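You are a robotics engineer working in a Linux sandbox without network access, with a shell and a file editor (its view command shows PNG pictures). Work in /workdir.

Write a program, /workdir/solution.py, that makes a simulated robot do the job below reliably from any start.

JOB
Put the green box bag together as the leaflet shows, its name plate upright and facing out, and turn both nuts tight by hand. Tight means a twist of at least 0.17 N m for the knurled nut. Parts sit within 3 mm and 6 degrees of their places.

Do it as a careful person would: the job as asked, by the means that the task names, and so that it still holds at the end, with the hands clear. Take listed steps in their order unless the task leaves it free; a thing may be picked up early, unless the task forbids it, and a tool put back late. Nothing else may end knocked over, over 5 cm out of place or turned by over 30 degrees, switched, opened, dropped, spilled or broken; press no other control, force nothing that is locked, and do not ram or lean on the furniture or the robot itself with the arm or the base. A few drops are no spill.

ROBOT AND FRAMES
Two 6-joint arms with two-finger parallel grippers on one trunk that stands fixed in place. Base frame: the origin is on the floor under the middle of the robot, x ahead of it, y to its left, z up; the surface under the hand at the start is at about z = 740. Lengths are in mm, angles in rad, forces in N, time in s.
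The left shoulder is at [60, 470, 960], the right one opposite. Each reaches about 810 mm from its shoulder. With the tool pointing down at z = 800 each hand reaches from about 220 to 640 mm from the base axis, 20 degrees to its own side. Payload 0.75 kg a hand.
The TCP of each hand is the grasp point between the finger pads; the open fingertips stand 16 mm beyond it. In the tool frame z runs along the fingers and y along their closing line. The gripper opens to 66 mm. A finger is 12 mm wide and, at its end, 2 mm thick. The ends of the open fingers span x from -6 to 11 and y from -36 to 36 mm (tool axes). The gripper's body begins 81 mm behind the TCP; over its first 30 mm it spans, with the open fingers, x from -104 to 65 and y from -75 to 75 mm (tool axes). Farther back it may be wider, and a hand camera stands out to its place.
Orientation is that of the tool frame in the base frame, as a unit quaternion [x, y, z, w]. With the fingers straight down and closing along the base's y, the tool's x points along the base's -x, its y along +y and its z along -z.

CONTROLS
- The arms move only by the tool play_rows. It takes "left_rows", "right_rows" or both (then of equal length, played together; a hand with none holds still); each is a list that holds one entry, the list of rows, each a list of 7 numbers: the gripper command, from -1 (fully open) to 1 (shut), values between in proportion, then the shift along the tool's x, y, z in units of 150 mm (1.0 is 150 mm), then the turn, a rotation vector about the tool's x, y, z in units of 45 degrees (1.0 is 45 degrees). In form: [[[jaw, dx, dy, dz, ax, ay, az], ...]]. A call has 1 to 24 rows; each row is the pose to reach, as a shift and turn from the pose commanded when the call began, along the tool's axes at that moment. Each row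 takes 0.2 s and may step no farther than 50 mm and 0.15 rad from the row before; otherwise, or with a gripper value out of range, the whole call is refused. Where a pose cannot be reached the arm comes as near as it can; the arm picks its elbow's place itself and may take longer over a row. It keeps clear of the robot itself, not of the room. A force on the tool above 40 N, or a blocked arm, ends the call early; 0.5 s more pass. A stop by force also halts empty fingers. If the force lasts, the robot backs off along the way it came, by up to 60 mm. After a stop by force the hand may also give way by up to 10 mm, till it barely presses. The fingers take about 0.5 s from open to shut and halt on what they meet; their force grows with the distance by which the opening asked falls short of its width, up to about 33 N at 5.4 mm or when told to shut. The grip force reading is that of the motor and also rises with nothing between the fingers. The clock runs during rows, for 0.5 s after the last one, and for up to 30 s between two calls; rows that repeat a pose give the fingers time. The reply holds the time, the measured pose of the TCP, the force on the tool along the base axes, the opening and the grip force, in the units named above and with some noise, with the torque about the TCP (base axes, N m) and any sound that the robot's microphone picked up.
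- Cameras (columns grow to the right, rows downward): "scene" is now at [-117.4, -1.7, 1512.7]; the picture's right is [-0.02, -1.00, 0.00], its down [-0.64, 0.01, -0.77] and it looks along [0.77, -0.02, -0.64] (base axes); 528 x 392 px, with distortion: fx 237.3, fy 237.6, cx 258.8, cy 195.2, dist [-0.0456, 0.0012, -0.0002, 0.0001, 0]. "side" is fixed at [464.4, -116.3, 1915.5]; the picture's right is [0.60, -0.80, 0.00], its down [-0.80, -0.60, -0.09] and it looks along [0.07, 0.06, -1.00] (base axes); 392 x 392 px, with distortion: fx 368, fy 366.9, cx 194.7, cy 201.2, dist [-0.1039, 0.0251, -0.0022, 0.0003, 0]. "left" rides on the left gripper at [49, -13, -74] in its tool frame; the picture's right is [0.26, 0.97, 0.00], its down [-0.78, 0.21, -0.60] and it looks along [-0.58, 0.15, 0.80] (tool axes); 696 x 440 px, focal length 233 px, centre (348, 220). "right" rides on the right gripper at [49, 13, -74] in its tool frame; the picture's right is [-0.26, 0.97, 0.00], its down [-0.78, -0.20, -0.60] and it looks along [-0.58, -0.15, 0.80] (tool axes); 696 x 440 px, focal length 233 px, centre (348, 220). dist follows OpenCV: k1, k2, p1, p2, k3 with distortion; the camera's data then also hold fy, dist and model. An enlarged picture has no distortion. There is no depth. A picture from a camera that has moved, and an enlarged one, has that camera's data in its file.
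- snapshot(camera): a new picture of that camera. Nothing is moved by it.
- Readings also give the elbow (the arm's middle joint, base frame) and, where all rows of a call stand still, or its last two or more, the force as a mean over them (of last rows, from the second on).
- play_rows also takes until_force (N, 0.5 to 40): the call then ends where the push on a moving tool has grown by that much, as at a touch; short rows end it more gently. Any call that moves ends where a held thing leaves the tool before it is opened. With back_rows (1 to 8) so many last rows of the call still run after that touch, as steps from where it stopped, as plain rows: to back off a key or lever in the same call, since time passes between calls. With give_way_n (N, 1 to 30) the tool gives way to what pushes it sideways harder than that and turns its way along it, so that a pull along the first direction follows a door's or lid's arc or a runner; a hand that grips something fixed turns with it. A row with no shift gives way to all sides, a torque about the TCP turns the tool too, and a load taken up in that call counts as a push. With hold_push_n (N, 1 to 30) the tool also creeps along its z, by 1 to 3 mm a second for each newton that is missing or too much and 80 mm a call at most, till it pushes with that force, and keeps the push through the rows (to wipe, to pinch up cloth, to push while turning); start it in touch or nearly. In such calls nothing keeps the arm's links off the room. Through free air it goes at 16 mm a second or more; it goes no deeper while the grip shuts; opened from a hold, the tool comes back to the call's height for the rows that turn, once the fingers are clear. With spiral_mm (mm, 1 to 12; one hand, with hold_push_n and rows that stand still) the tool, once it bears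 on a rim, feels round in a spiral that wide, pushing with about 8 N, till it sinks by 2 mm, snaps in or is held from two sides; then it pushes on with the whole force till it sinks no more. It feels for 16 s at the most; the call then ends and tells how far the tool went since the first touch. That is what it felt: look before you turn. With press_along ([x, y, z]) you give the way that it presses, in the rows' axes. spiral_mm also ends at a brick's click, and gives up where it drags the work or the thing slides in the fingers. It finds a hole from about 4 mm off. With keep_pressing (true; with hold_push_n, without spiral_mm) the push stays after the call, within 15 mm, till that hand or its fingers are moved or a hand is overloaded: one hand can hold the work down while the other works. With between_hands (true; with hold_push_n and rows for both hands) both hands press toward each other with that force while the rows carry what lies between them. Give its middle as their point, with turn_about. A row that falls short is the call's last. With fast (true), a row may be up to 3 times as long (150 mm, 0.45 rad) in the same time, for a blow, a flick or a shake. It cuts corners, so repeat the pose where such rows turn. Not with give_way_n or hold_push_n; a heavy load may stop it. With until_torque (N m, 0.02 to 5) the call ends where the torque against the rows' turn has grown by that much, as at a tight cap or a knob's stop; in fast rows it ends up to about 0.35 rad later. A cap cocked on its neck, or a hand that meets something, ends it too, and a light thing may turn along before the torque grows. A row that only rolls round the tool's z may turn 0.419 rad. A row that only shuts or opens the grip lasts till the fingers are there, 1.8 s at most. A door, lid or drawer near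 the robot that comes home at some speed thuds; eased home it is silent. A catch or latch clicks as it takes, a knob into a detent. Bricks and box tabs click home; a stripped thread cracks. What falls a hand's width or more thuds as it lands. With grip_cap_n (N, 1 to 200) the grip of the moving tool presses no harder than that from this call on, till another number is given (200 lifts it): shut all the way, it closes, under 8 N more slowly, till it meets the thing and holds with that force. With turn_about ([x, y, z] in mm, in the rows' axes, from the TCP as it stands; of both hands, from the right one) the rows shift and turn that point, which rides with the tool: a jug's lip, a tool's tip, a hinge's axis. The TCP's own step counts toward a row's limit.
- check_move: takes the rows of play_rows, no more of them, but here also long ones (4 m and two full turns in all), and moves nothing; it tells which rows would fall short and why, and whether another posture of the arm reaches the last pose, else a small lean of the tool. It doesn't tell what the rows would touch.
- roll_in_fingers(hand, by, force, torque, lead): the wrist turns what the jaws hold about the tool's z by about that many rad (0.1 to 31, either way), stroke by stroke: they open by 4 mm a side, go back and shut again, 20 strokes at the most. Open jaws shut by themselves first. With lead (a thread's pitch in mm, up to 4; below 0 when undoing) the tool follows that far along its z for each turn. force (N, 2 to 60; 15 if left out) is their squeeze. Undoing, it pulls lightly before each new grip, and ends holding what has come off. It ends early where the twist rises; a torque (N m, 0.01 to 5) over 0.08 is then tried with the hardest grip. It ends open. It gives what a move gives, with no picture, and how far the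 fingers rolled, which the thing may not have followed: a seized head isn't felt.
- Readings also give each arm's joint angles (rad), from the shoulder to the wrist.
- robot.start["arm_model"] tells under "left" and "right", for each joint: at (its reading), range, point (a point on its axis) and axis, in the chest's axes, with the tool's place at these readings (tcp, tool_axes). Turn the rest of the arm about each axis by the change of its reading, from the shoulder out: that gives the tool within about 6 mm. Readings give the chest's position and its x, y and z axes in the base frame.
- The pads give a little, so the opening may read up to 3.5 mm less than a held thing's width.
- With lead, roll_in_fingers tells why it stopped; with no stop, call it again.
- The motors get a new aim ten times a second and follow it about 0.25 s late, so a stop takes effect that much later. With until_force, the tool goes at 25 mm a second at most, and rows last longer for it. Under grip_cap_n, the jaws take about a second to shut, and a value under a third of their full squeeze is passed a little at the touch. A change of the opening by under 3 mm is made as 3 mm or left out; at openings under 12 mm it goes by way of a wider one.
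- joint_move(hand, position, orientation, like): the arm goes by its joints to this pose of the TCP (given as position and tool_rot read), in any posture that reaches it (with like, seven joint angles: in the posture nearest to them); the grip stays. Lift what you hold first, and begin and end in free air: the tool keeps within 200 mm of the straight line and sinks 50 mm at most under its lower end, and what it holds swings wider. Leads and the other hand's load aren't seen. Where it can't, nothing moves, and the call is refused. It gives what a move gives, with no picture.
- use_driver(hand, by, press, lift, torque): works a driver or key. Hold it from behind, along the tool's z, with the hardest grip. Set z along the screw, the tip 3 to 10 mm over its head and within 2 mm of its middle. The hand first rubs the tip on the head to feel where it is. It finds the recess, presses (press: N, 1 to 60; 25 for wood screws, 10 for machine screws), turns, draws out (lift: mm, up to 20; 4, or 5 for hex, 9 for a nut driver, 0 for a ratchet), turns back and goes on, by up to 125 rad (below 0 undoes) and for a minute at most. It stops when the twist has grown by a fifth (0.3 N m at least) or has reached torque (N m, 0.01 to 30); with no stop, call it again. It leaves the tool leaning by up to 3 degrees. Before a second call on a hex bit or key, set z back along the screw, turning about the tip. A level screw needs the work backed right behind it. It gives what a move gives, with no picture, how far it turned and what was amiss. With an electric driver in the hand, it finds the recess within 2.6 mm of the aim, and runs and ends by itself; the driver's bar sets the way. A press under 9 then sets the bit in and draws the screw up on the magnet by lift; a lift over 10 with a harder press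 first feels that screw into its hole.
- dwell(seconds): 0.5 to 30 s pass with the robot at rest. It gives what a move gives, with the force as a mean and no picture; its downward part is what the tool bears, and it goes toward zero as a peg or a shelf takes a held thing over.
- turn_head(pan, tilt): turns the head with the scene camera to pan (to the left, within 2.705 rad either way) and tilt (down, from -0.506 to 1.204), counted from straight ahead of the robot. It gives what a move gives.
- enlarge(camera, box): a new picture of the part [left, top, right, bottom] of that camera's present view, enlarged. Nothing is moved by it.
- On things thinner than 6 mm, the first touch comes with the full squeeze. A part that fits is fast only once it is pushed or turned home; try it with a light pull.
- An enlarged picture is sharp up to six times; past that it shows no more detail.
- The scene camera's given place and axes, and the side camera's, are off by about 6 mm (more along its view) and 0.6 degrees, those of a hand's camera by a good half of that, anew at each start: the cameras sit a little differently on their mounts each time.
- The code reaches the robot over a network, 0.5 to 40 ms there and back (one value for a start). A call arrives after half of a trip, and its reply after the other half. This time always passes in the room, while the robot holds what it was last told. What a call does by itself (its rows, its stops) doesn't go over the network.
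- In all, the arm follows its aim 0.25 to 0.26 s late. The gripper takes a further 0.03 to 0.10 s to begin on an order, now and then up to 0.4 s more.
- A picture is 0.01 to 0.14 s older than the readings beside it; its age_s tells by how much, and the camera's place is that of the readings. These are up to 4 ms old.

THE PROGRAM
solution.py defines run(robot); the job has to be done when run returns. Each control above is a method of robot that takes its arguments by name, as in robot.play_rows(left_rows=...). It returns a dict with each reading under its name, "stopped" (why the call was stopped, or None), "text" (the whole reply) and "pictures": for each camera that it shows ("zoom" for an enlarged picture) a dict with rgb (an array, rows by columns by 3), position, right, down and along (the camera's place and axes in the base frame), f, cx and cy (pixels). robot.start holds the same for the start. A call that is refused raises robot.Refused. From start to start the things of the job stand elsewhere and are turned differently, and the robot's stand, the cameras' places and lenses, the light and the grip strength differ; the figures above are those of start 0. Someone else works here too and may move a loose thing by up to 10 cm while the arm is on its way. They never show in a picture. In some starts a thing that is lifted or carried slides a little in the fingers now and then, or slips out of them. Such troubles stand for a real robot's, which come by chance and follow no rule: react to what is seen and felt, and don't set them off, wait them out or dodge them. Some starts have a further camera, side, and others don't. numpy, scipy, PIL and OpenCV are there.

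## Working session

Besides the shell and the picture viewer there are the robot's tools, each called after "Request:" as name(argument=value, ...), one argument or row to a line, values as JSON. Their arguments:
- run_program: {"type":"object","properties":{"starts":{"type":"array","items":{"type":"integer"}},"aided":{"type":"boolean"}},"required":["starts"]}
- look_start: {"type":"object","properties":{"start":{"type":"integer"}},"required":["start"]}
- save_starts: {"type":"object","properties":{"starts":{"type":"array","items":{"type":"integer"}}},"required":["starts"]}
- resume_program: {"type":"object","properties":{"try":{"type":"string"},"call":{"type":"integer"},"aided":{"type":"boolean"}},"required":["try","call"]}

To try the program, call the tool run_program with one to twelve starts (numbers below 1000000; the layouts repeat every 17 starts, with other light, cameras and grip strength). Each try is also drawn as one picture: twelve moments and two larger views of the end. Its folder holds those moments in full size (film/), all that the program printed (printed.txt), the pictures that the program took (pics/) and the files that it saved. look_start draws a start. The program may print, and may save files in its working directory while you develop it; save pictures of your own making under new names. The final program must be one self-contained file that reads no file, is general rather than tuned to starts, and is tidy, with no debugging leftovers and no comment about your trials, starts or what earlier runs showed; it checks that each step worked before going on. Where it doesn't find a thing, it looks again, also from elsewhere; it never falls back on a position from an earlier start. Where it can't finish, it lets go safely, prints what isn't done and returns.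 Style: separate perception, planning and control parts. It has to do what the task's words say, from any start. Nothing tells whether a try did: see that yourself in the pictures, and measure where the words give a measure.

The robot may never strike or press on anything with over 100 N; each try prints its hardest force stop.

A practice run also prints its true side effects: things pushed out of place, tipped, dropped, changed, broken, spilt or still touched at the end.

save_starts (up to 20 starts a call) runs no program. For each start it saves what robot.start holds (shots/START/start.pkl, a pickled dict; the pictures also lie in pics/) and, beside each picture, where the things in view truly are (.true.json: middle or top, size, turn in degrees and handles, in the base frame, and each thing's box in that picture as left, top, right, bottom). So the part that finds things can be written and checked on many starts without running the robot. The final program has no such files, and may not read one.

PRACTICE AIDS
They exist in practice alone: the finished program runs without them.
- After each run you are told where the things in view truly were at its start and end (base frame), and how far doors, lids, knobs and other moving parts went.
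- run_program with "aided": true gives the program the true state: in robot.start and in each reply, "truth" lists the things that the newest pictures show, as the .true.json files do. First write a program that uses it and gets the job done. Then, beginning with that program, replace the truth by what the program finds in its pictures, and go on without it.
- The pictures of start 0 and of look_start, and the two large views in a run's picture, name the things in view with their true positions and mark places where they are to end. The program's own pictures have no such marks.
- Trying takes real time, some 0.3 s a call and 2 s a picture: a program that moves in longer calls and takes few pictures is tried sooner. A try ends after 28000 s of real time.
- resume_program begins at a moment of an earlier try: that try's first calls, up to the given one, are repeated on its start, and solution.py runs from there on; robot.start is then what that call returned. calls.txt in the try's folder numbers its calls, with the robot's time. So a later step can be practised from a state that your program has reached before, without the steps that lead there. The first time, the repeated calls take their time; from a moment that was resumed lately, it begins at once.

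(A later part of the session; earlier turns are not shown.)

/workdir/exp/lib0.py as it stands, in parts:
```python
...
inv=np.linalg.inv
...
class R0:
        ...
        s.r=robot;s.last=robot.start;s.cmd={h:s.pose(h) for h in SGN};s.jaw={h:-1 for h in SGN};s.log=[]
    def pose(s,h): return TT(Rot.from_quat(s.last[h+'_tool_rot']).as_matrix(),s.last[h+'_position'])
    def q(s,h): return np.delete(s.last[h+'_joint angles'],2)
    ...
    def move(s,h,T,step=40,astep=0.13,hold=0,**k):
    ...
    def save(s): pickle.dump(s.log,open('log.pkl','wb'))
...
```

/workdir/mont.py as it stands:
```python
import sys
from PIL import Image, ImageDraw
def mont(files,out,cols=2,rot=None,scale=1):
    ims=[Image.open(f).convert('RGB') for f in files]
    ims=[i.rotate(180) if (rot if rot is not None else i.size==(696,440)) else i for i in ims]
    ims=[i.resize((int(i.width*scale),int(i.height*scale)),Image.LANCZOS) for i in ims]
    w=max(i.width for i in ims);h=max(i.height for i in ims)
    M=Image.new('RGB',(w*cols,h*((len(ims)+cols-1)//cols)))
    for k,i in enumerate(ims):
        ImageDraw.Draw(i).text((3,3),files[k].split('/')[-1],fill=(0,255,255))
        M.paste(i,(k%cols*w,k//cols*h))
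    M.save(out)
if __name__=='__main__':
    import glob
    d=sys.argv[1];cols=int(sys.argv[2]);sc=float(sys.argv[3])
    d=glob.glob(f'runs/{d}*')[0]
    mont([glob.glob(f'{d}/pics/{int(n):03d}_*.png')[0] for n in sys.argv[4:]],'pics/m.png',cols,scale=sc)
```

View /workdir/pics/m.png

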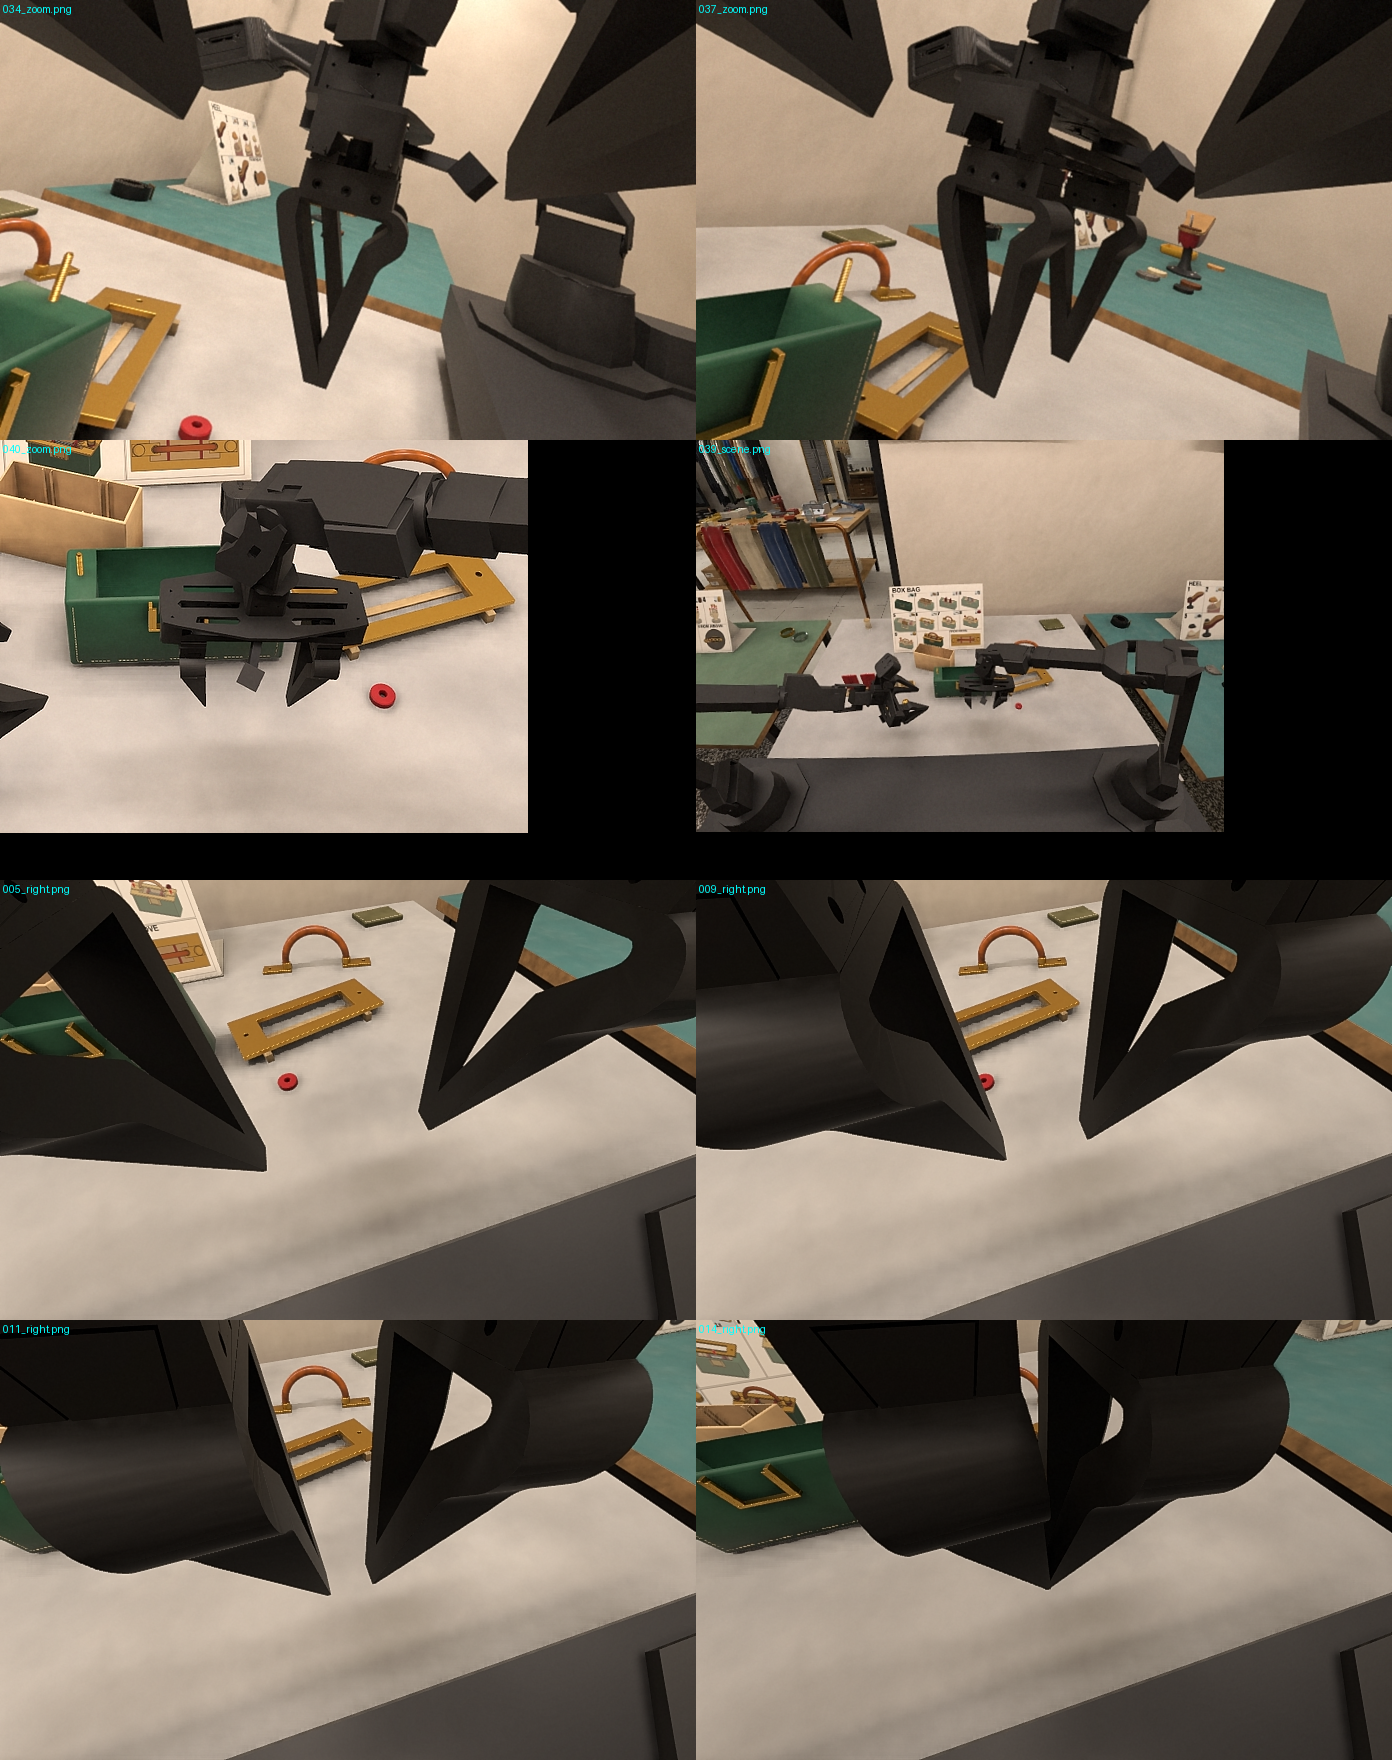

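```bash
cd /workdir
cat > src/a_geometry.py <<'E'
import numpy as np
import cv2
from scipy.spatial import ConvexHull
from scipy.spatial.transform import Rotation

# =============================================================================
# Geometry: poses are 4 x 4 matrices, lengths in mm, angles in rad
# =============================================================================

DEG = np.pi / 180
UP = np.array([0.0, 0.0, 1.0])


def turn(vector):
    return cv2.Rodrigues(np.asarray(vector, float))[0]


def rot_x(angle):
    return turn([angle, 0, 0])


def rot_y(angle):
    return turn([0, angle, 0])


def rot_z(angle):
    return turn([0, 0, angle])


def turn_vector(matrix):
    return Rotation.from_matrix(matrix).as_rotvec()


def pose(place=(0, 0, 0), axes=None):
    result = np.eye(4)
    result[:3, 3] = place
    if axes is not None:
        result[:3, :3] = axes
    return result


def shift(x=0.0, y=0.0, z=0.0):
    return pose((x, y, z))


def inverse(a):
    return pose(-a[:3, :3].T @ a[:3, 3], a[:3, :3].T)


def apply(a, points):
    return np.asarray(points, float) @ a[:3, :3].T + a[:3, 3]


def nudged(a, step):
    """The pose after a shift step[:3] and a turn step[3:] about its own origin, both in base axes."""
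    return pose(a[:3, 3] + step[:3], turn(step[3:]) @ a[:3, :3])


def step_between(a, b):
    """The step that nudges a into b."""
    return np.r_[b[:3, 3] - a[:3, 3], turn_vector(b[:3, :3] @ a[:3, :3].T)]


def yaw_of(a):
    return np.arctan2(a[1, 0], a[0, 0])


def wrapped(angle, period=2 * np.pi):
    return (angle + period / 2) % period - period / 2


def norm(vectors):
    return np.linalg.norm(vectors, axis=-1)


def unit(vectors):
    return vectors / (norm(vectors)[..., None] + 1e-12)


def skew(v):
    return np.array([[0, -v[2], v[1]], [v[2], 0, -v[0]], [-v[1], v[0], 0]])
E
cat > src/b_shapes.py <<'E'


# =============================================================================
# Perception 1: shapes made of convex pieces, and their edges
# =============================================================================

# Typical colour, and whether faces that look up are reliably the brighter ones.
MATERIALS = {
    "table": ((185, 172, 160), False), "green": ((42, 78, 52), True), "red": ((135, 24, 32), True),
    "brass": ((160, 112, 38), False), "tan": ((165, 122, 80), True), "steel": ((105, 120, 125), True),
    "glass": ((175, 170, 165), False), "amber": ((165, 78, 28), False), "black": ((30, 28, 28), False),
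    "hole": ((70, 50, 25), False),
}
MATERIAL = {name: i for i, name in enumerate(MATERIALS)}


def tone(rgb):
    """Two log colour ratios and the log brightness: differences in them don't depend on the light."""
    r, g, b = np.moveaxis(np.log(np.maximum(np.asarray(rgb, np.float32), 0) + 8), -1, 0)
    return np.stack([r - g, g - b, (r + g + b) / 3], -1)


TONES = tone([colour for colour, _ in MATERIALS.values()])
MATTE = np.array([matte for _, matte in MATERIALS.values()])


def box(xs, ys, zs):
    return np.array([(x, y, z) for x in xs for y in ys for z in zs], float)


def rounded_box(xs, ys, zs, radius):
    arc = np.linspace(0, np.pi / 2, 5)
    ball = np.array([(np.cos(a) * np.cos(b), np.sin(a) * np.cos(b), np.sin(b)) for a in arc for b in arc[:-1]]
                    + [(0, 0, 1)])
    low, high = np.min([xs, ys, zs], 1), np.max([xs, ys, zs], 1)
    core = (high - low) / 2 - radius
    return np.vstack([(low + high) / 2 + sign * (core + radius * ball) for sign in box(*[(-1, 1)] * 3)])


def circle(x, y, z, radius, sides=32):
    a = np.arange(sides) * 2 * np.pi / sides
    return np.c_[x + radius * np.cos(a), y + radius * np.sin(a), np.full(sides, z)]


def lathe(x, y, profile, sides=32):
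    return np.vstack([circle(x, y, z, radius, sides) for radius, z in profile])


def mirrored(points, x=1, y=1):
    return points * np.array([x, y, 1])


class Shape:
    """pieces: (material, points) of convex pieces. marks: (material, other material, loop, face normal) of
    outlines on a flat face, running anticlockwise round the first material."""

    def __init__(self, pieces, marks=(), grain=2.0, keep=None):
        self.points = np.vstack([p for _, p in pieces] + [m[2] for m in marks])
        self.materials = [MATERIAL[m] for m, _ in pieces]
        self.planes, self.bounds = [], []
        edges, first = [], 0
        for material, points in pieces:
            hull = ConvexHull(points)
            self.planes.append(hull.equations[np.unique(hull.equations.round(4), axis=0, return_index=True)[1]])
            self.bounds.append((points.min(0), points.max(0)))
            for face, corners in enumerate(hull.simplices):
                for k, other in enumerate(hull.neighbors[face]):
                    a, b = hull.equations[face, :3], hull.equations[other, :3]
                    if other > face and a @ b < 0.9999:
                        edges.append((*(np.delete(corners, k) + first), *a, *b, MATERIAL[material], -1))
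            first += len(points)
        for material, other, loop, normal in marks:
            for k in range(len(loop)):
                edges.append((first + k, first + (k + 1) % len(loop), *normal, *normal,
                              MATERIAL[material], MATERIAL[other]))
            first += len(loop)
        self._cut(np.array(edges), grain, keep)

    def _cut(self, edges, grain, keep):
        """Cuts the edges into short bits and leaves out those where two pieces join."""
        ends = edges[:, :2].astype(int)
        lengths = norm(self.points[ends[:, 1]] - self.points[ends[:, 0]])
        counts = np.ceil(lengths / grain).astype(int)
        index = np.repeat(np.arange(len(edges)), counts)
        share = np.concatenate([(np.arange(n) + 0.5) / n for n in counts])
        a, b = self.points[ends[index, 0]], self.points[ends[index, 1]]
        at, n1, n2 = a + share[:, None] * (b - a), edges[index, 2:5], edges[index, 5:8]
        beside = unit(n2 - n1 * np.sum(n1 * n2, 1)[:, None]), unit(n1 - n2 * np.sum(n1 * n2, 1)[:, None])
        free = ~(self.contains(at + 0.2 * n2 - 0.05 * beside[1]) | self.contains(at + 0.2 * n1 - 0.05 * beside[0]))
        if keep is not None:
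            free &= keep(at)
        index = index[free]
        self.ends, self.share = ends[index], share[free]
        self.at, self.along, self.n1, self.n2 = at[free], unit(b - a)[free], n1[free], n2[free]
        self.length = (lengths / counts)[index]
        self.inner, self.outer = edges[index, 8].astype(int), edges[index, 9].astype(int)
        self.sharp = np.sum(self.n1 * self.n2, 1) < 0.8

    def contains(self, points):
        inside = np.zeros(len(points), bool)
        for planes, (low, high) in zip(self.planes, self.bounds):
            near = np.flatnonzero(((points > low) & (points < high)).all(1))
            inside[near] |= (points[near] @ planes[:, :3].T + planes[:, 3]).max(1) < 0
        return inside

    def cast(self, eye, rays):
        """Where eye + t * ray first meets the shape: t, material and surface normal."""
        first, material, normal = np.full(len(rays), np.inf), np.zeros(len(rays), int), np.zeros((len(rays), 3))
        rays = np.where(np.abs(rays) < 1e-9, 1e-9, rays)
        for planes, (low, high), stuff in zip(self.planes, self.bounds, self.materials):
            t1, t2 = (low - eye) / rays, (high - eye) / rays
            near = np.flatnonzero(np.minimum(t1, t2).max(1) < np.maximum(t1, t2).min(1))
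            if not len(near):
                continue
            rate = rays[near] @ planes[:, :3].T
            t = -(planes[:, :3] @ eye + planes[:, 3]) / np.where(np.abs(rate) < 1e-9, 1e-9, rate)
            entries = np.where(rate <= -1e-9, t, -np.inf)
            enter, leave = entries.max(1), np.where(rate > -1e-9, t, np.inf).min(1)
            hit = (enter < leave) & (enter > 0) & (enter < first[near])
            first[near[hit]], material[near[hit]] = enter[hit], stuff
            normal[near[hit]] = planes[entries[hit].argmax(1), :3]
        return first, material, normal

    def edges_seen_from(self, eye):
        """Bits of outline, crease and mark that face the eye; with each the normal of its nearer face, the way
        across it that leads off that face, and whether it is outline."""
        view = unit(eye - self.at)
        c1, c2 = np.sum(self.n1 * view, 1), np.sum(self.n2 * view, 1)
        outline = c1 * c2 < 0
        mark = self.outer >= 0
        index = np.flatnonzero(outline | ((np.minimum(c1, c2) > 0.08) & (self.sharp | mark)))
        swap = (c2 > c1)[index, None]
        near, far = np.where(swap, self.n2[index], self.n1[index]), np.where(swap, self.n1[index], self.n2[index])
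        off = np.cross(self.along[index], near)
        off *= np.where(mark[index] | (np.sum(off * far, 1) > 0), 1, -1)[:, None]
        across = unit(np.cross(self.along[index], view[index]))
        across *= np.sign(np.sum(across * off, 1))[:, None]
        return index, near, far, across, outline[index]
E
cat > src/d_fit.py <<'E'


# =============================================================================
# Perception 3: fitting shapes to the edges in pictures
# =============================================================================

class Picture:
    """A picture without distortion."""

    def __init__(self, data):
        rgb = np.ascontiguousarray(data["rgb"][..., :3])
        self.f, self.centre = float(data["f"]), np.array([data["cx"], data["cy"]], float) - 0.5
        if "dist" in data:
            lens = np.array([[self.f, 0, self.centre[0]], [0, data["fy"], self.centre[1]], [0, 0, 1]])
            plain = np.array([[self.f, 0, self.centre[0]], [0, self.f, self.centre[1]], [0, 0, 1]])
            rgb = cv2.undistort(rgb, lens, np.asarray(data["dist"], float), None, plain)
        self.rgb = rgb
        self.smooth = cv2.GaussianBlur(rgb.astype(np.float32), (0, 0), 0.7)
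        self.size = np.array(rgb.shape[1::-1])
        u, _, v = np.linalg.svd(np.array([data["right"], data["down"], data["along"]], float).T)
        self.given = pose(data["position"], u @ v)

    def pixels(self, eye, points):
        local = apply(inverse(eye), points)
        return self.centre + self.f * local[..., :2] / np.maximum(local[..., 2:], 1.0)

    def rays(self, eye, pixels):
        flat = (np.asarray(pixels, float) - self.centre) / self.f
        return np.concatenate([flat, np.ones_like(flat[..., :1])], -1) @ eye[:3, :3].T

    def holds(self, pixels, margin=3):
        return ((pixels > margin) & (pixels < self.size - 1 - margin)).all(-1)

    def colours(self, pixels):
        """Colours at a table (two axes) of pixels."""
        return cv2.remap(self.smooth, np.ascontiguousarray(pixels, np.float32), None, cv2.INTER_LINEAR,
                         borderMode=cv2.BORDER_REPLICATE)


def cast(bodies, origin, rays):
    """First hits of rays on (shape, pose) bodies: t, material and normal. The table is what is left."""
    first, material, normal = np.full(len(rays), np.inf), np.zeros(len(rays), int), np.zeros((len(rays), 3))
    for shape, place in bodies:
        t, m, n = shape.cast(apply(inverse(place), origin), rays @ place[:3, :3])
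        nearer = t < first
        first[nearer], material[nearer], normal[nearer] = t[nearer], m[nearer], n[nearer] @ place[:3, :3].T
    return first, material, normal


class Edges:
    """Sample points on the edges of one body that a picture should show, and the change of tone across each."""

    def __init__(self, picture, eye, shape, place, bodies, most=350, margin=1.5):
        origin, axes = eye[:3, 3], place[:3, :3]
        index, near, far, across, outline = shape.edges_seen_from(apply(inverse(place), origin))
        points = apply(place, shape.at[index])
        depth = (points - origin) @ eye[:3, 2]
        span = shape.length[index] * norm(np.cross(shape.along[index] @ axes.T, unit(points - origin)))
        span *= picture.f / np.maximum(depth, 1) * (picture.holds(picture.pixels(eye, points)) & (depth > 25))
        total = np.cumsum(span)
        spacing = max(4.0, span.sum() / (2 * most))
        pick = np.flatnonzero(np.diff(np.floor(total / spacing), prepend=0) > 0)
        index, points, depth, outline = index[pick], points[pick], depth[pick], outline[pick]
        near, far, across = near[pick] @ axes.T, far[pick] @ axes.T, across[pick] @ axes.T
        aside = across * (margin * depth / picture.f)[:, None]
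        t_in, m_in, _ = cast(bodies, origin, points - aside - origin)
        t_out, m_out, n_out = cast(bodies, origin, points + aside - origin)
        slack = 1 - (1.0 + 6 * norm(aside)) / norm(points - origin)
        seen = (np.minimum(t_in, t_out) > slack) & (cast(bodies, origin, points + 0.03 * across - origin)[0]
                                                    > 1 - 0.6 / norm(points - origin))
        inner = shape.inner[index]
        outer = np.where(outline, m_out, np.where(shape.outer[index] >= 0, shape.outer[index], inner))
        change = TONES[outer] - TONES[inner]
        shading = 0.5 * (np.where(outline, n_out[:, 2], far[:, 2]) - near[:, 2])
        change[:, 2] = np.where(inner == outer, shading * MATTE[inner], change[:, 2])
        self.index, self.points, self.change = index[seen], points[seen], change[seen]
        self.same, self.scale = (inner == outer)[seen], picture.f / depth[seen]
        self.pixels = picture.pixels(eye, self.points)
        tangent = unit(picture.pixels(eye, self.points + 0.1 * shape.along[self.index] @ axes.T) - self.pixels)
        self.normal = tangent[:, ::-1] * [1, -1]
        outward = picture.pixels(eye, self.points + 0.1 * across[seen]) - self.pixels
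        self.normal *= np.sign(np.sum(self.normal * outward, 1))[:, None]
        flat = (self.pixels - picture.centre) / picture.f
        self.slope = (np.c_[self.normal, -np.sum(self.normal * flat, 1)] * self.scale[:, None]) @ eye[:3, :3].T
        self.picture = picture

    def __len__(self):
        return len(self.points)

    def profiles(self, reach):
        """For each sample and each offset across it (pixels): how well an edge there fits, and its exact offset."""
        offsets = np.arange(-reach - 3, reach + 4)
        line = self.pixels[:, None] + offsets[None, :, None] * self.normal[:, None]
        tangent = self.normal[:, None, ::-1] * [1, -1]
        strip = sum(self.picture.colours(line + k * tangent) for k in (-2.4, -1.2, 0, 1.2, 2.4)) / 5
        steep = norm(strip[:, 2:] - strip[:, :-2])
        before, here, after = steep[:, 1:-3], steep[:, 2:-2], steep[:, 3:-1]
        peak = (here >= before) & (here > after)
        exact = offsets[3:-3] + np.where(peak, 0.5 * (after - before) / (2 * here - before - after + 1e-6), 0)
        contrast = np.maximum(here - 2.5, 0) / (strip[:, 3:-3].mean(2) + 30)
        tones = tone(strip)
        found = (tones[:, 6:] + tones[:, 5:-1] - tones[:, :-6] - tones[:, 1:-5]) / 2
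        stress = np.where(self.same[:, None], [0.0, 0.0, 1.0], [1.0, 1.0, 0.06])
        size = np.sum(self.change ** 2 * stress, 1)
        part = np.sum(found * (self.change * stress)[:, None], 2) / (size[:, None] + 1e-6)
        agree = np.where(self.same[:, None], np.clip(0.3 + part * 4, 0, 0.8), np.clip(part * 2.5, 0.03, 1))
        agree = np.where(size[:, None] < 0.03, 0.5, agree)
        return peak * agree * contrast / (contrast + 0.06) * self.picture.holds(line[:, 3:-3], 1), exact


class Fit:
    """Finds the poses of some frames from pictures and from what is known beforehand.

    Cameras and bodies ride on frames. A tie says where one frame is in another (or in the base), and how surely."""

    def __init__(self):
        self.frames, self.free, self.ties, self.bodies, self.views = {None: np.eye(4)}, [], [], {}, []
        self.support, self.count, self.covariance = {}, {}, None

    def frame(self, name, place, spread=None, within=None):
        """A frame; with spread (six standard deviations in the axes of within, or a covariance) it is sought."""
        self.frames[name] = place.copy()
        if spread is not None:
            self.free.append(name)
            spread = np.asarray(spread, float)
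            covariance = np.diag(spread ** 2) if spread.ndim == 1 else spread
            self.ties.append((within, name, inverse(self.frames[within]) @ place,
                              np.linalg.cholesky(np.linalg.inv(covariance)).T))

    def body(self, name, shape, frame, offset=np.eye(4)):
        self.bodies[name] = shape, frame, offset

    def view(self, picture, frame, offset, names):
        self.views.append((picture, frame, offset, names))

    def spread_of(self, name):
        k = 6 * self.free.index(name)
        return self.covariance[k:k + 6, k:k + 6]

    def _add(self, rows, frame, block):
        if frame in self.free:
            k = 6 * self.free.index(frame)
            rows[:, k:k + 6] += block

    def _prior(self):
        size = 6 * len(self.free)
        information, pull = np.zeros((size, size)), np.zeros(size)
        for parent, child, expected, root in self.ties:
            a, b = self.frames[parent], self.frames[child]
            back = np.kron(np.eye(2), a[:3, :3].T)
            lever = np.eye(6)
            lever[:3, 3:] = -skew(b[:3, 3] - a[:3, 3])
            rows = np.zeros((6, size))
            self._add(rows, child, root @ back)
            self._add(rows, parent, -root @ back @ lever)
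            information += rows.T @ rows
            pull -= rows.T @ root @ step_between(expected, inverse(a) @ b)
        return information, pull

    def edges(self, most=350):
        """For each view and body: its name, its edges, and how they move (pixels) as the free frames move."""
        placed = {name: (shape, self.frames[frame] @ offset) for name, (shape, frame, offset) in self.bodies.items()}
        for picture, frame, offset, names in self.views:
            for name in names:
                edges = Edges(picture, self.frames[frame] @ offset, *placed[name], placed.values(), most)
                if len(edges):
                    rows = np.zeros((len(edges), 6 * len(self.free)))
                    for mover, sign in ((self.bodies[name][1], 1), (frame, -1)):
                        lever = edges.points - self.frames[mover][:3, 3]
                        self._add(rows, mover, sign * np.c_[edges.slope, np.cross(lever, edges.slope)])
                    yield name, edges, rows

    def _move(self, step):
        for k, name in enumerate(self.free):
            self.frames[name] = nudged(self.frames[name], step[6 * k:6 * k + 6])

    def search(self):
        """A wide search among the poses that the ties allow, by rounds of random trials that close in."""
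        groups = list(self.edges(200))
        if not groups:
            return
        information, pull = self._prior()
        covariance = np.linalg.inv(information)
        rows = np.vstack([r for _, _, r in groups])
        reach = int(np.clip(3 * np.sqrt(np.sum(rows @ covariance * rows, 1)).max(), 8, 110))
        scores = np.vstack([edges.profiles(reach)[0] for _, edges, _ in groups]).astype(np.float32)
        rng, mean, base = np.random.default_rng(0), np.zeros(len(pull)), np.arange(len(rows)) * scores.shape[1]
        covariance = covariance * 1.5
        for _ in range(9):
            blur = np.clip(0.25 * np.median(np.sqrt(np.sum(rows @ covariance * rows, 1))), 1.0, 8.0)
            soft = scores.copy()
            for k in range(1, int(2.5 * blur) + 1):
                fade = np.float32(np.exp(-0.5 * (k / blur) ** 2))
                soft[:, k:] = np.maximum(soft[:, k:], fade * scores[:, :-k])
                soft[:, :-k] = np.maximum(soft[:, :-k], fade * scores[:, k:])
            soft[:, [0, -1]] = 0
            trials = rng.multivariate_normal(mean, covariance, 1500, method="eigh")
            trials[0] = mean
            cells = np.clip(trials @ rows.T + reach + 0.5, 0, 2 * reach).astype(int)
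            merit = 150 * soft.ravel()[cells + base].mean(1)
            merit += trials @ pull - 0.5 * np.sum(trials @ information * trials, 1)
            best = trials[np.argsort(-merit)[:40]]
            mean = best[:15].mean(0)
            covariance = 0.9 * (best - mean).T @ (best - mean) / len(best) + 0.1 * covariance
        self._move(mean)

    def refine(self, widths=(4.0, 2.0, 1.2)):
        """Least squares on the edges nearest to where they are expected, within ever smaller widths (pixels)."""
        for width in widths:
            groups = list(self.edges())
            information, pull = self._prior()
            self.covariance = np.linalg.inv(information)
            self.support, self.count = dict.fromkeys(self.bodies, 0.0), dict.fromkeys(self.bodies, 0)
            if not groups:
                return
            rows = np.vstack([r for _, _, r in groups])
            scale = np.concatenate([edges.scale for _, edges, _ in groups])
            scores, exact = (np.vstack(x) for x in zip(*[e.profiles(int(3 * width) + 3) for _, e, _ in groups]))
            noise = np.hypot(0.4, 0.12 * scale)
            window = np.hypot(width, noise)[:, None]
            step = np.zeros(len(pull))
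            for _ in range(6):
                chance = scores * np.exp(-0.5 * ((exact - (rows @ step)[:, None]) / window) ** 2)
                best = chance.max(1)
                target = np.sum(chance ** 3 * exact, 1) / (np.sum(chance ** 3, 1) + 1e-12)
                weight = best / (6 * noise ** 2)
                total = information + rows.T @ (rows * weight[:, None])
                step = np.linalg.solve(total, pull + rows.T @ (weight * target))
            self._move(step)
            self.covariance = np.linalg.inv(total)
            owner = np.concatenate([[name] * len(edges) for name, edges, _ in groups])
            for name in {name for name, _, _ in groups}:
                self.support[name] = float(np.mean(best[owner == name] > 0.15))
                self.count[name] = int(np.sum(best[owner == name] > 0.15))

    def solve(self, searches=1):
        for _ in range(searches):
            self.search()
        self.refine()
        return self
E
cat > dev.py <<'E'
import glob,json,pickle,sys,time,os
import numpy as np, cv2
from PIL import Image
np.set_printoptions(precision=2,suppress=True,linewidth=170)
def load_src(g,upto='y'):
    for f in sorted(glob.glob('/workdir/src/*.py')):
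        if os.path.basename(f)[0]<=upto: exec(compile(open(f).read(),f,'exec'),g)
def picdata(run,n):
    if isinstance(n,str): f=n
    else:
        f=glob.glob(glob.glob(f'/workdir/runs/{run}*')[0]+f'/pics/{n:03d}_*.png')[0]
    d=json.load(open(f[:-4]+'.json'));d['rgb']=np.array(Image.open(f).convert('RGB'));return d
def draw(fit,scale=2,rot=True):
    ims={}
    for picture,*_ in fit.views:
        ims[id(picture)]=cv2.resize(picture.rgb,None,fx=scale,fy=scale,interpolation=cv2.INTER_CUBIC)
    for name,e,_ in fit.edges(900):
        s,x=e.profiles(4);good=(s*np.exp(-.5*(x/1.4)**2)).max(1)>0.15
        for p,g in zip(e.pixels,good):
            cv2.circle(ims[id(e.picture)],tuple(int(round(v*16)) for v in (p+.5)*scale-.5),int(16*1.0),(0,255,255) if g else (255,0,255),-1,cv2.LINE_AA,4)
    return [i[::-1,::-1] if (rot and abs(i.shape[1]/i.shape[0]-696/440)<.01) else i for i in ims.values()]
def sheet(ims,out='/workdir/pics/m.png',cols=2):
    w=max(i.shape[1] for i in ims);h=max(i.shape[0] for i in ims)
    M=np.zeros((h*((len(ims)+cols-1)//cols),w*cols,3),np.uint8)
    for k,i in enumerate(ims): M[k//cols*h:k//cols*h+i.shape[0],k%cols*w:k%cols*w+i.shape[1]]=i
    Image.fromarray(M).save(out)
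E
cat > exp/models0.py <<'E'
def m_bag(H=104,L=110,W=40,r=4,cx=81,cy=32,sx=95,sr=3,sc=1,sh=134,po=29.5,pi=25.5,pl=22,pd=7.5,ps=5.5,pt=98,plt=92,pb=62,pbt=66,grain=2):
    rb=rounded_box((-L,L),(-W,W),(0,H),r)
    P=[]
    for s in(1,-1):
        e=rb.copy();e[:,0]=np.where(rb[:,0]<0,cx,rb[:,0]);P.append(('green',mirrored(e,x=s)))
        e=rb.copy();e[:,1]=np.where(rb[:,1]<0,cy,rb[:,1]);e[:,0]=np.sign(rb[:,0])*cx;P.append(('green',mirrored(e,y=s)))
        P.append(('brass',lathe(s*sx,0,[(sr,H),(sr,sh-sc),(sr-sc,sh)],24)))
        P.append(('brass',box((s*pi,s*po),(-W-pd,-W),(pbt,pt))))
        P.append(('brass',box((s*pl,s*pi),(-W-pd,-W-ps),(pbt,plt))))
    P.append(('brass',box((-po,po),(-W-pd,-W),(pb,pbt))))
    P.append(('green',box((-cx,cx),(-cy,cy),(0,5))))
    return Shape(P,grain=grain,keep=lambda p:(p[:,2]>12))
def m_rim(L=112,W=44,H=6,wx=66,wy=22,hx=95,hr=4):
    P=[('brass',box((s*wx,s*L),(-W,W),(0,H))) for s in(1,-1)]+[('brass',box((-wx,wx),(s*wy,s*W),(0,H))) for s in(1,-1)]
    return Shape(P,[('hole','brass',circle(s*hx,0,H,hr,24),UP) for s in(1,-1)])
def m_handle(L=109,W=13,H=6,fi=50,hx=95,hr=4,R=59,t=6.5,z0=6,top=72):
    P=[('brass',box((s*fi,s*L),(-W,W),(0,H))) for s in(1,-1)]
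    a=np.linspace(0,np.pi,17);b=np.arange(16)*np.pi/8
    rings=[np.c_[(R+t*np.cos(b))*np.cos(u),t*np.sin(b),z0+(top-t-z0+t*np.cos(b))*np.sin(u)] for u in a]
    P+=[('amber',np.vstack(rings[i:i+2])) for i in range(1,15)]
    return Shape(P,[('hole','brass',circle(s*hx,0,H,hr,24),UP) for s in(1,-1)])
def rib(a,b,y0,y1,z0,z1,tip,tl):
    return np.vstack([box((a,b),(y0,y1),(z0,z1-tl)),box((b+np.sign(a-b)*tip,b),(y0,y1),(z1,))])
def m_lining(L=79.5,W=30.5,H=96,wall=2.5,gx=34,g=3,rw=2,rd=3,rt=94,tip=.7,tl=5,r=1):
    P=[];rb=rounded_box((-L,L),(-W,W),(0,H),r)
    for s in(1,-1):
        e=rb.copy();e[:,0]=np.where(rb[:,0]<0,L-wall,rb[:,0]);P.append(('tan',mirrored(e,x=s)))
        e=rb.copy();e[:,1]=np.where(rb[:,1]<0,W-wall,rb[:,1]);e[:,0]=np.sign(rb[:,0])*(L-wall);P.append(('tan',mirrored(e,y=s)))
        for u in(1,-1):
            for k in(1,-1): P.append(('tan',rib(u*gx+k*g,u*gx+k*(g+rw),s*(W-wall-rd),s*(W-wall),3,rt,tip,tl)))
    P.append(('tan',box((-L+wall,L-wall),(-W+wall,W-wall),(0,3))))
    return Shape(P)
def m_divider(L=27,W=2.5,H=90,g=3,rw=2,rd=5.5,rt=90,tip=.7,tl=5,r=.6):
    P=[('red',box((-L,L),(-W,W),(0,H)))]
    for s in(1,-1):
        for k in(1,-1): P.append(('red',rib(k*g,k*(g+rw),s*W,s*rd,0,rt,tip,tl)))
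    return Shape(P)
def m_mirror(L=31,W=2.5,H=88,b=4,bz=4):
    loop=np.array([(-L+b,0,bz),(L-b,0,bz),(L-b,0,H-bz),(-L+b,0,H-bz)])+[0,-W,0]
    return Shape([('steel',box((-L,L),(-W,W),(0,H)))],[('glass','steel',loop,(0,-1,0))])
def m_plate(L=25,W=2,H=32):
    return Shape([('brass',box((-L,L),(-W,W),(0,H)))],grain=1)
def m_washer(R=12.5,H=8,c=1,hr=4.2):
    return Shape([('red',lathe(0,0,[(R-c,0),(R,c),(R,H-c),(R-c,H)],48))],[('red','red',circle(0,0,H,hr,24),UP)],grain=1)
def m_nut(R=12.2,H=23,zs=13,Rd=12):
    a=np.linspace(0,1.45,10)
    return Shape([('brass',lathe(0,0,[(R,0),(R,zs-1)]+[(Rd*np.cos(u),zs+(H-zs)*np.sin(u)) for u in a],48))],grain=1)
E
cat > t1.py <<'E'
from dev import *
load_src(globals(),'d');exec(open('exp/models0.py').read())
def P(x,y,z,yaw): return pose((x,y,z),rot_z(yaw*DEG))
ims=[]
for n,shape,place in((4,m_bag(),P(466,-50,740,-90)),(12,m_bag(),P(466,-50,740,-90)),(29,m_rim(),P(503,-300,754,-75)),(35,m_handle(),P(678,-349,740,79)),(70,m_lining(),P(601,64,740,71)),(59,m_divider(),P(478,378,746,-86))):
    t=time.time()
    p=Picture(picdata('003',n));f=Fit();f.frame('c',p.given,[6,6,6,.05,.05,.05] if n>9 else [6,6,6,.01,.01,.01]);f.frame('b',place);f.body('b',shape,'b');f.view(p,'c',np.eye(4),['b']);f.solve(2)
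    s=step_between(p.given,f.frames['c']);print(n,s[:3],s[3:]/DEG,f.support,f.count,time.time()-t)
    ims+=draw(f,1)
sheet(ims)
E
python3 t1.py
```

```text
4 [-46.5   -0.17 -29.87] [ 0.38 -3.69 -0.89] {'b': 0.7056277056277056} {'b': 326} 0.18558835983276367
12 [-19.54   3.48 -10.06] [ 1.49 -3.03  0.49] {'b': 0.5119047619047619} {'b': 301} 0.18682622909545898
29 [10.88  4.8  -9.04] [ 2.57  1.2  -0.55] {'b': 0.5643564356435643} {'b': 285} 0.14718079566955566
35 [-1.63 -4.28 -3.52] [ 2.45 -1.41 -0.59] {'b': 0.7632183908045977} {'b': 332} 0.1661829948425293
70 [-0.14 -1.06 -1.02] [-0.23  0.19  2.06] {'b': 0.7478108581436077} {'b': 427} 0.17370271682739258
59 [-0.35 -2.17 -0.63] [-0.12 -0.12  1.97] {'b': 0.6377245508982036} {'b': 213} 0.12152576446533203
```

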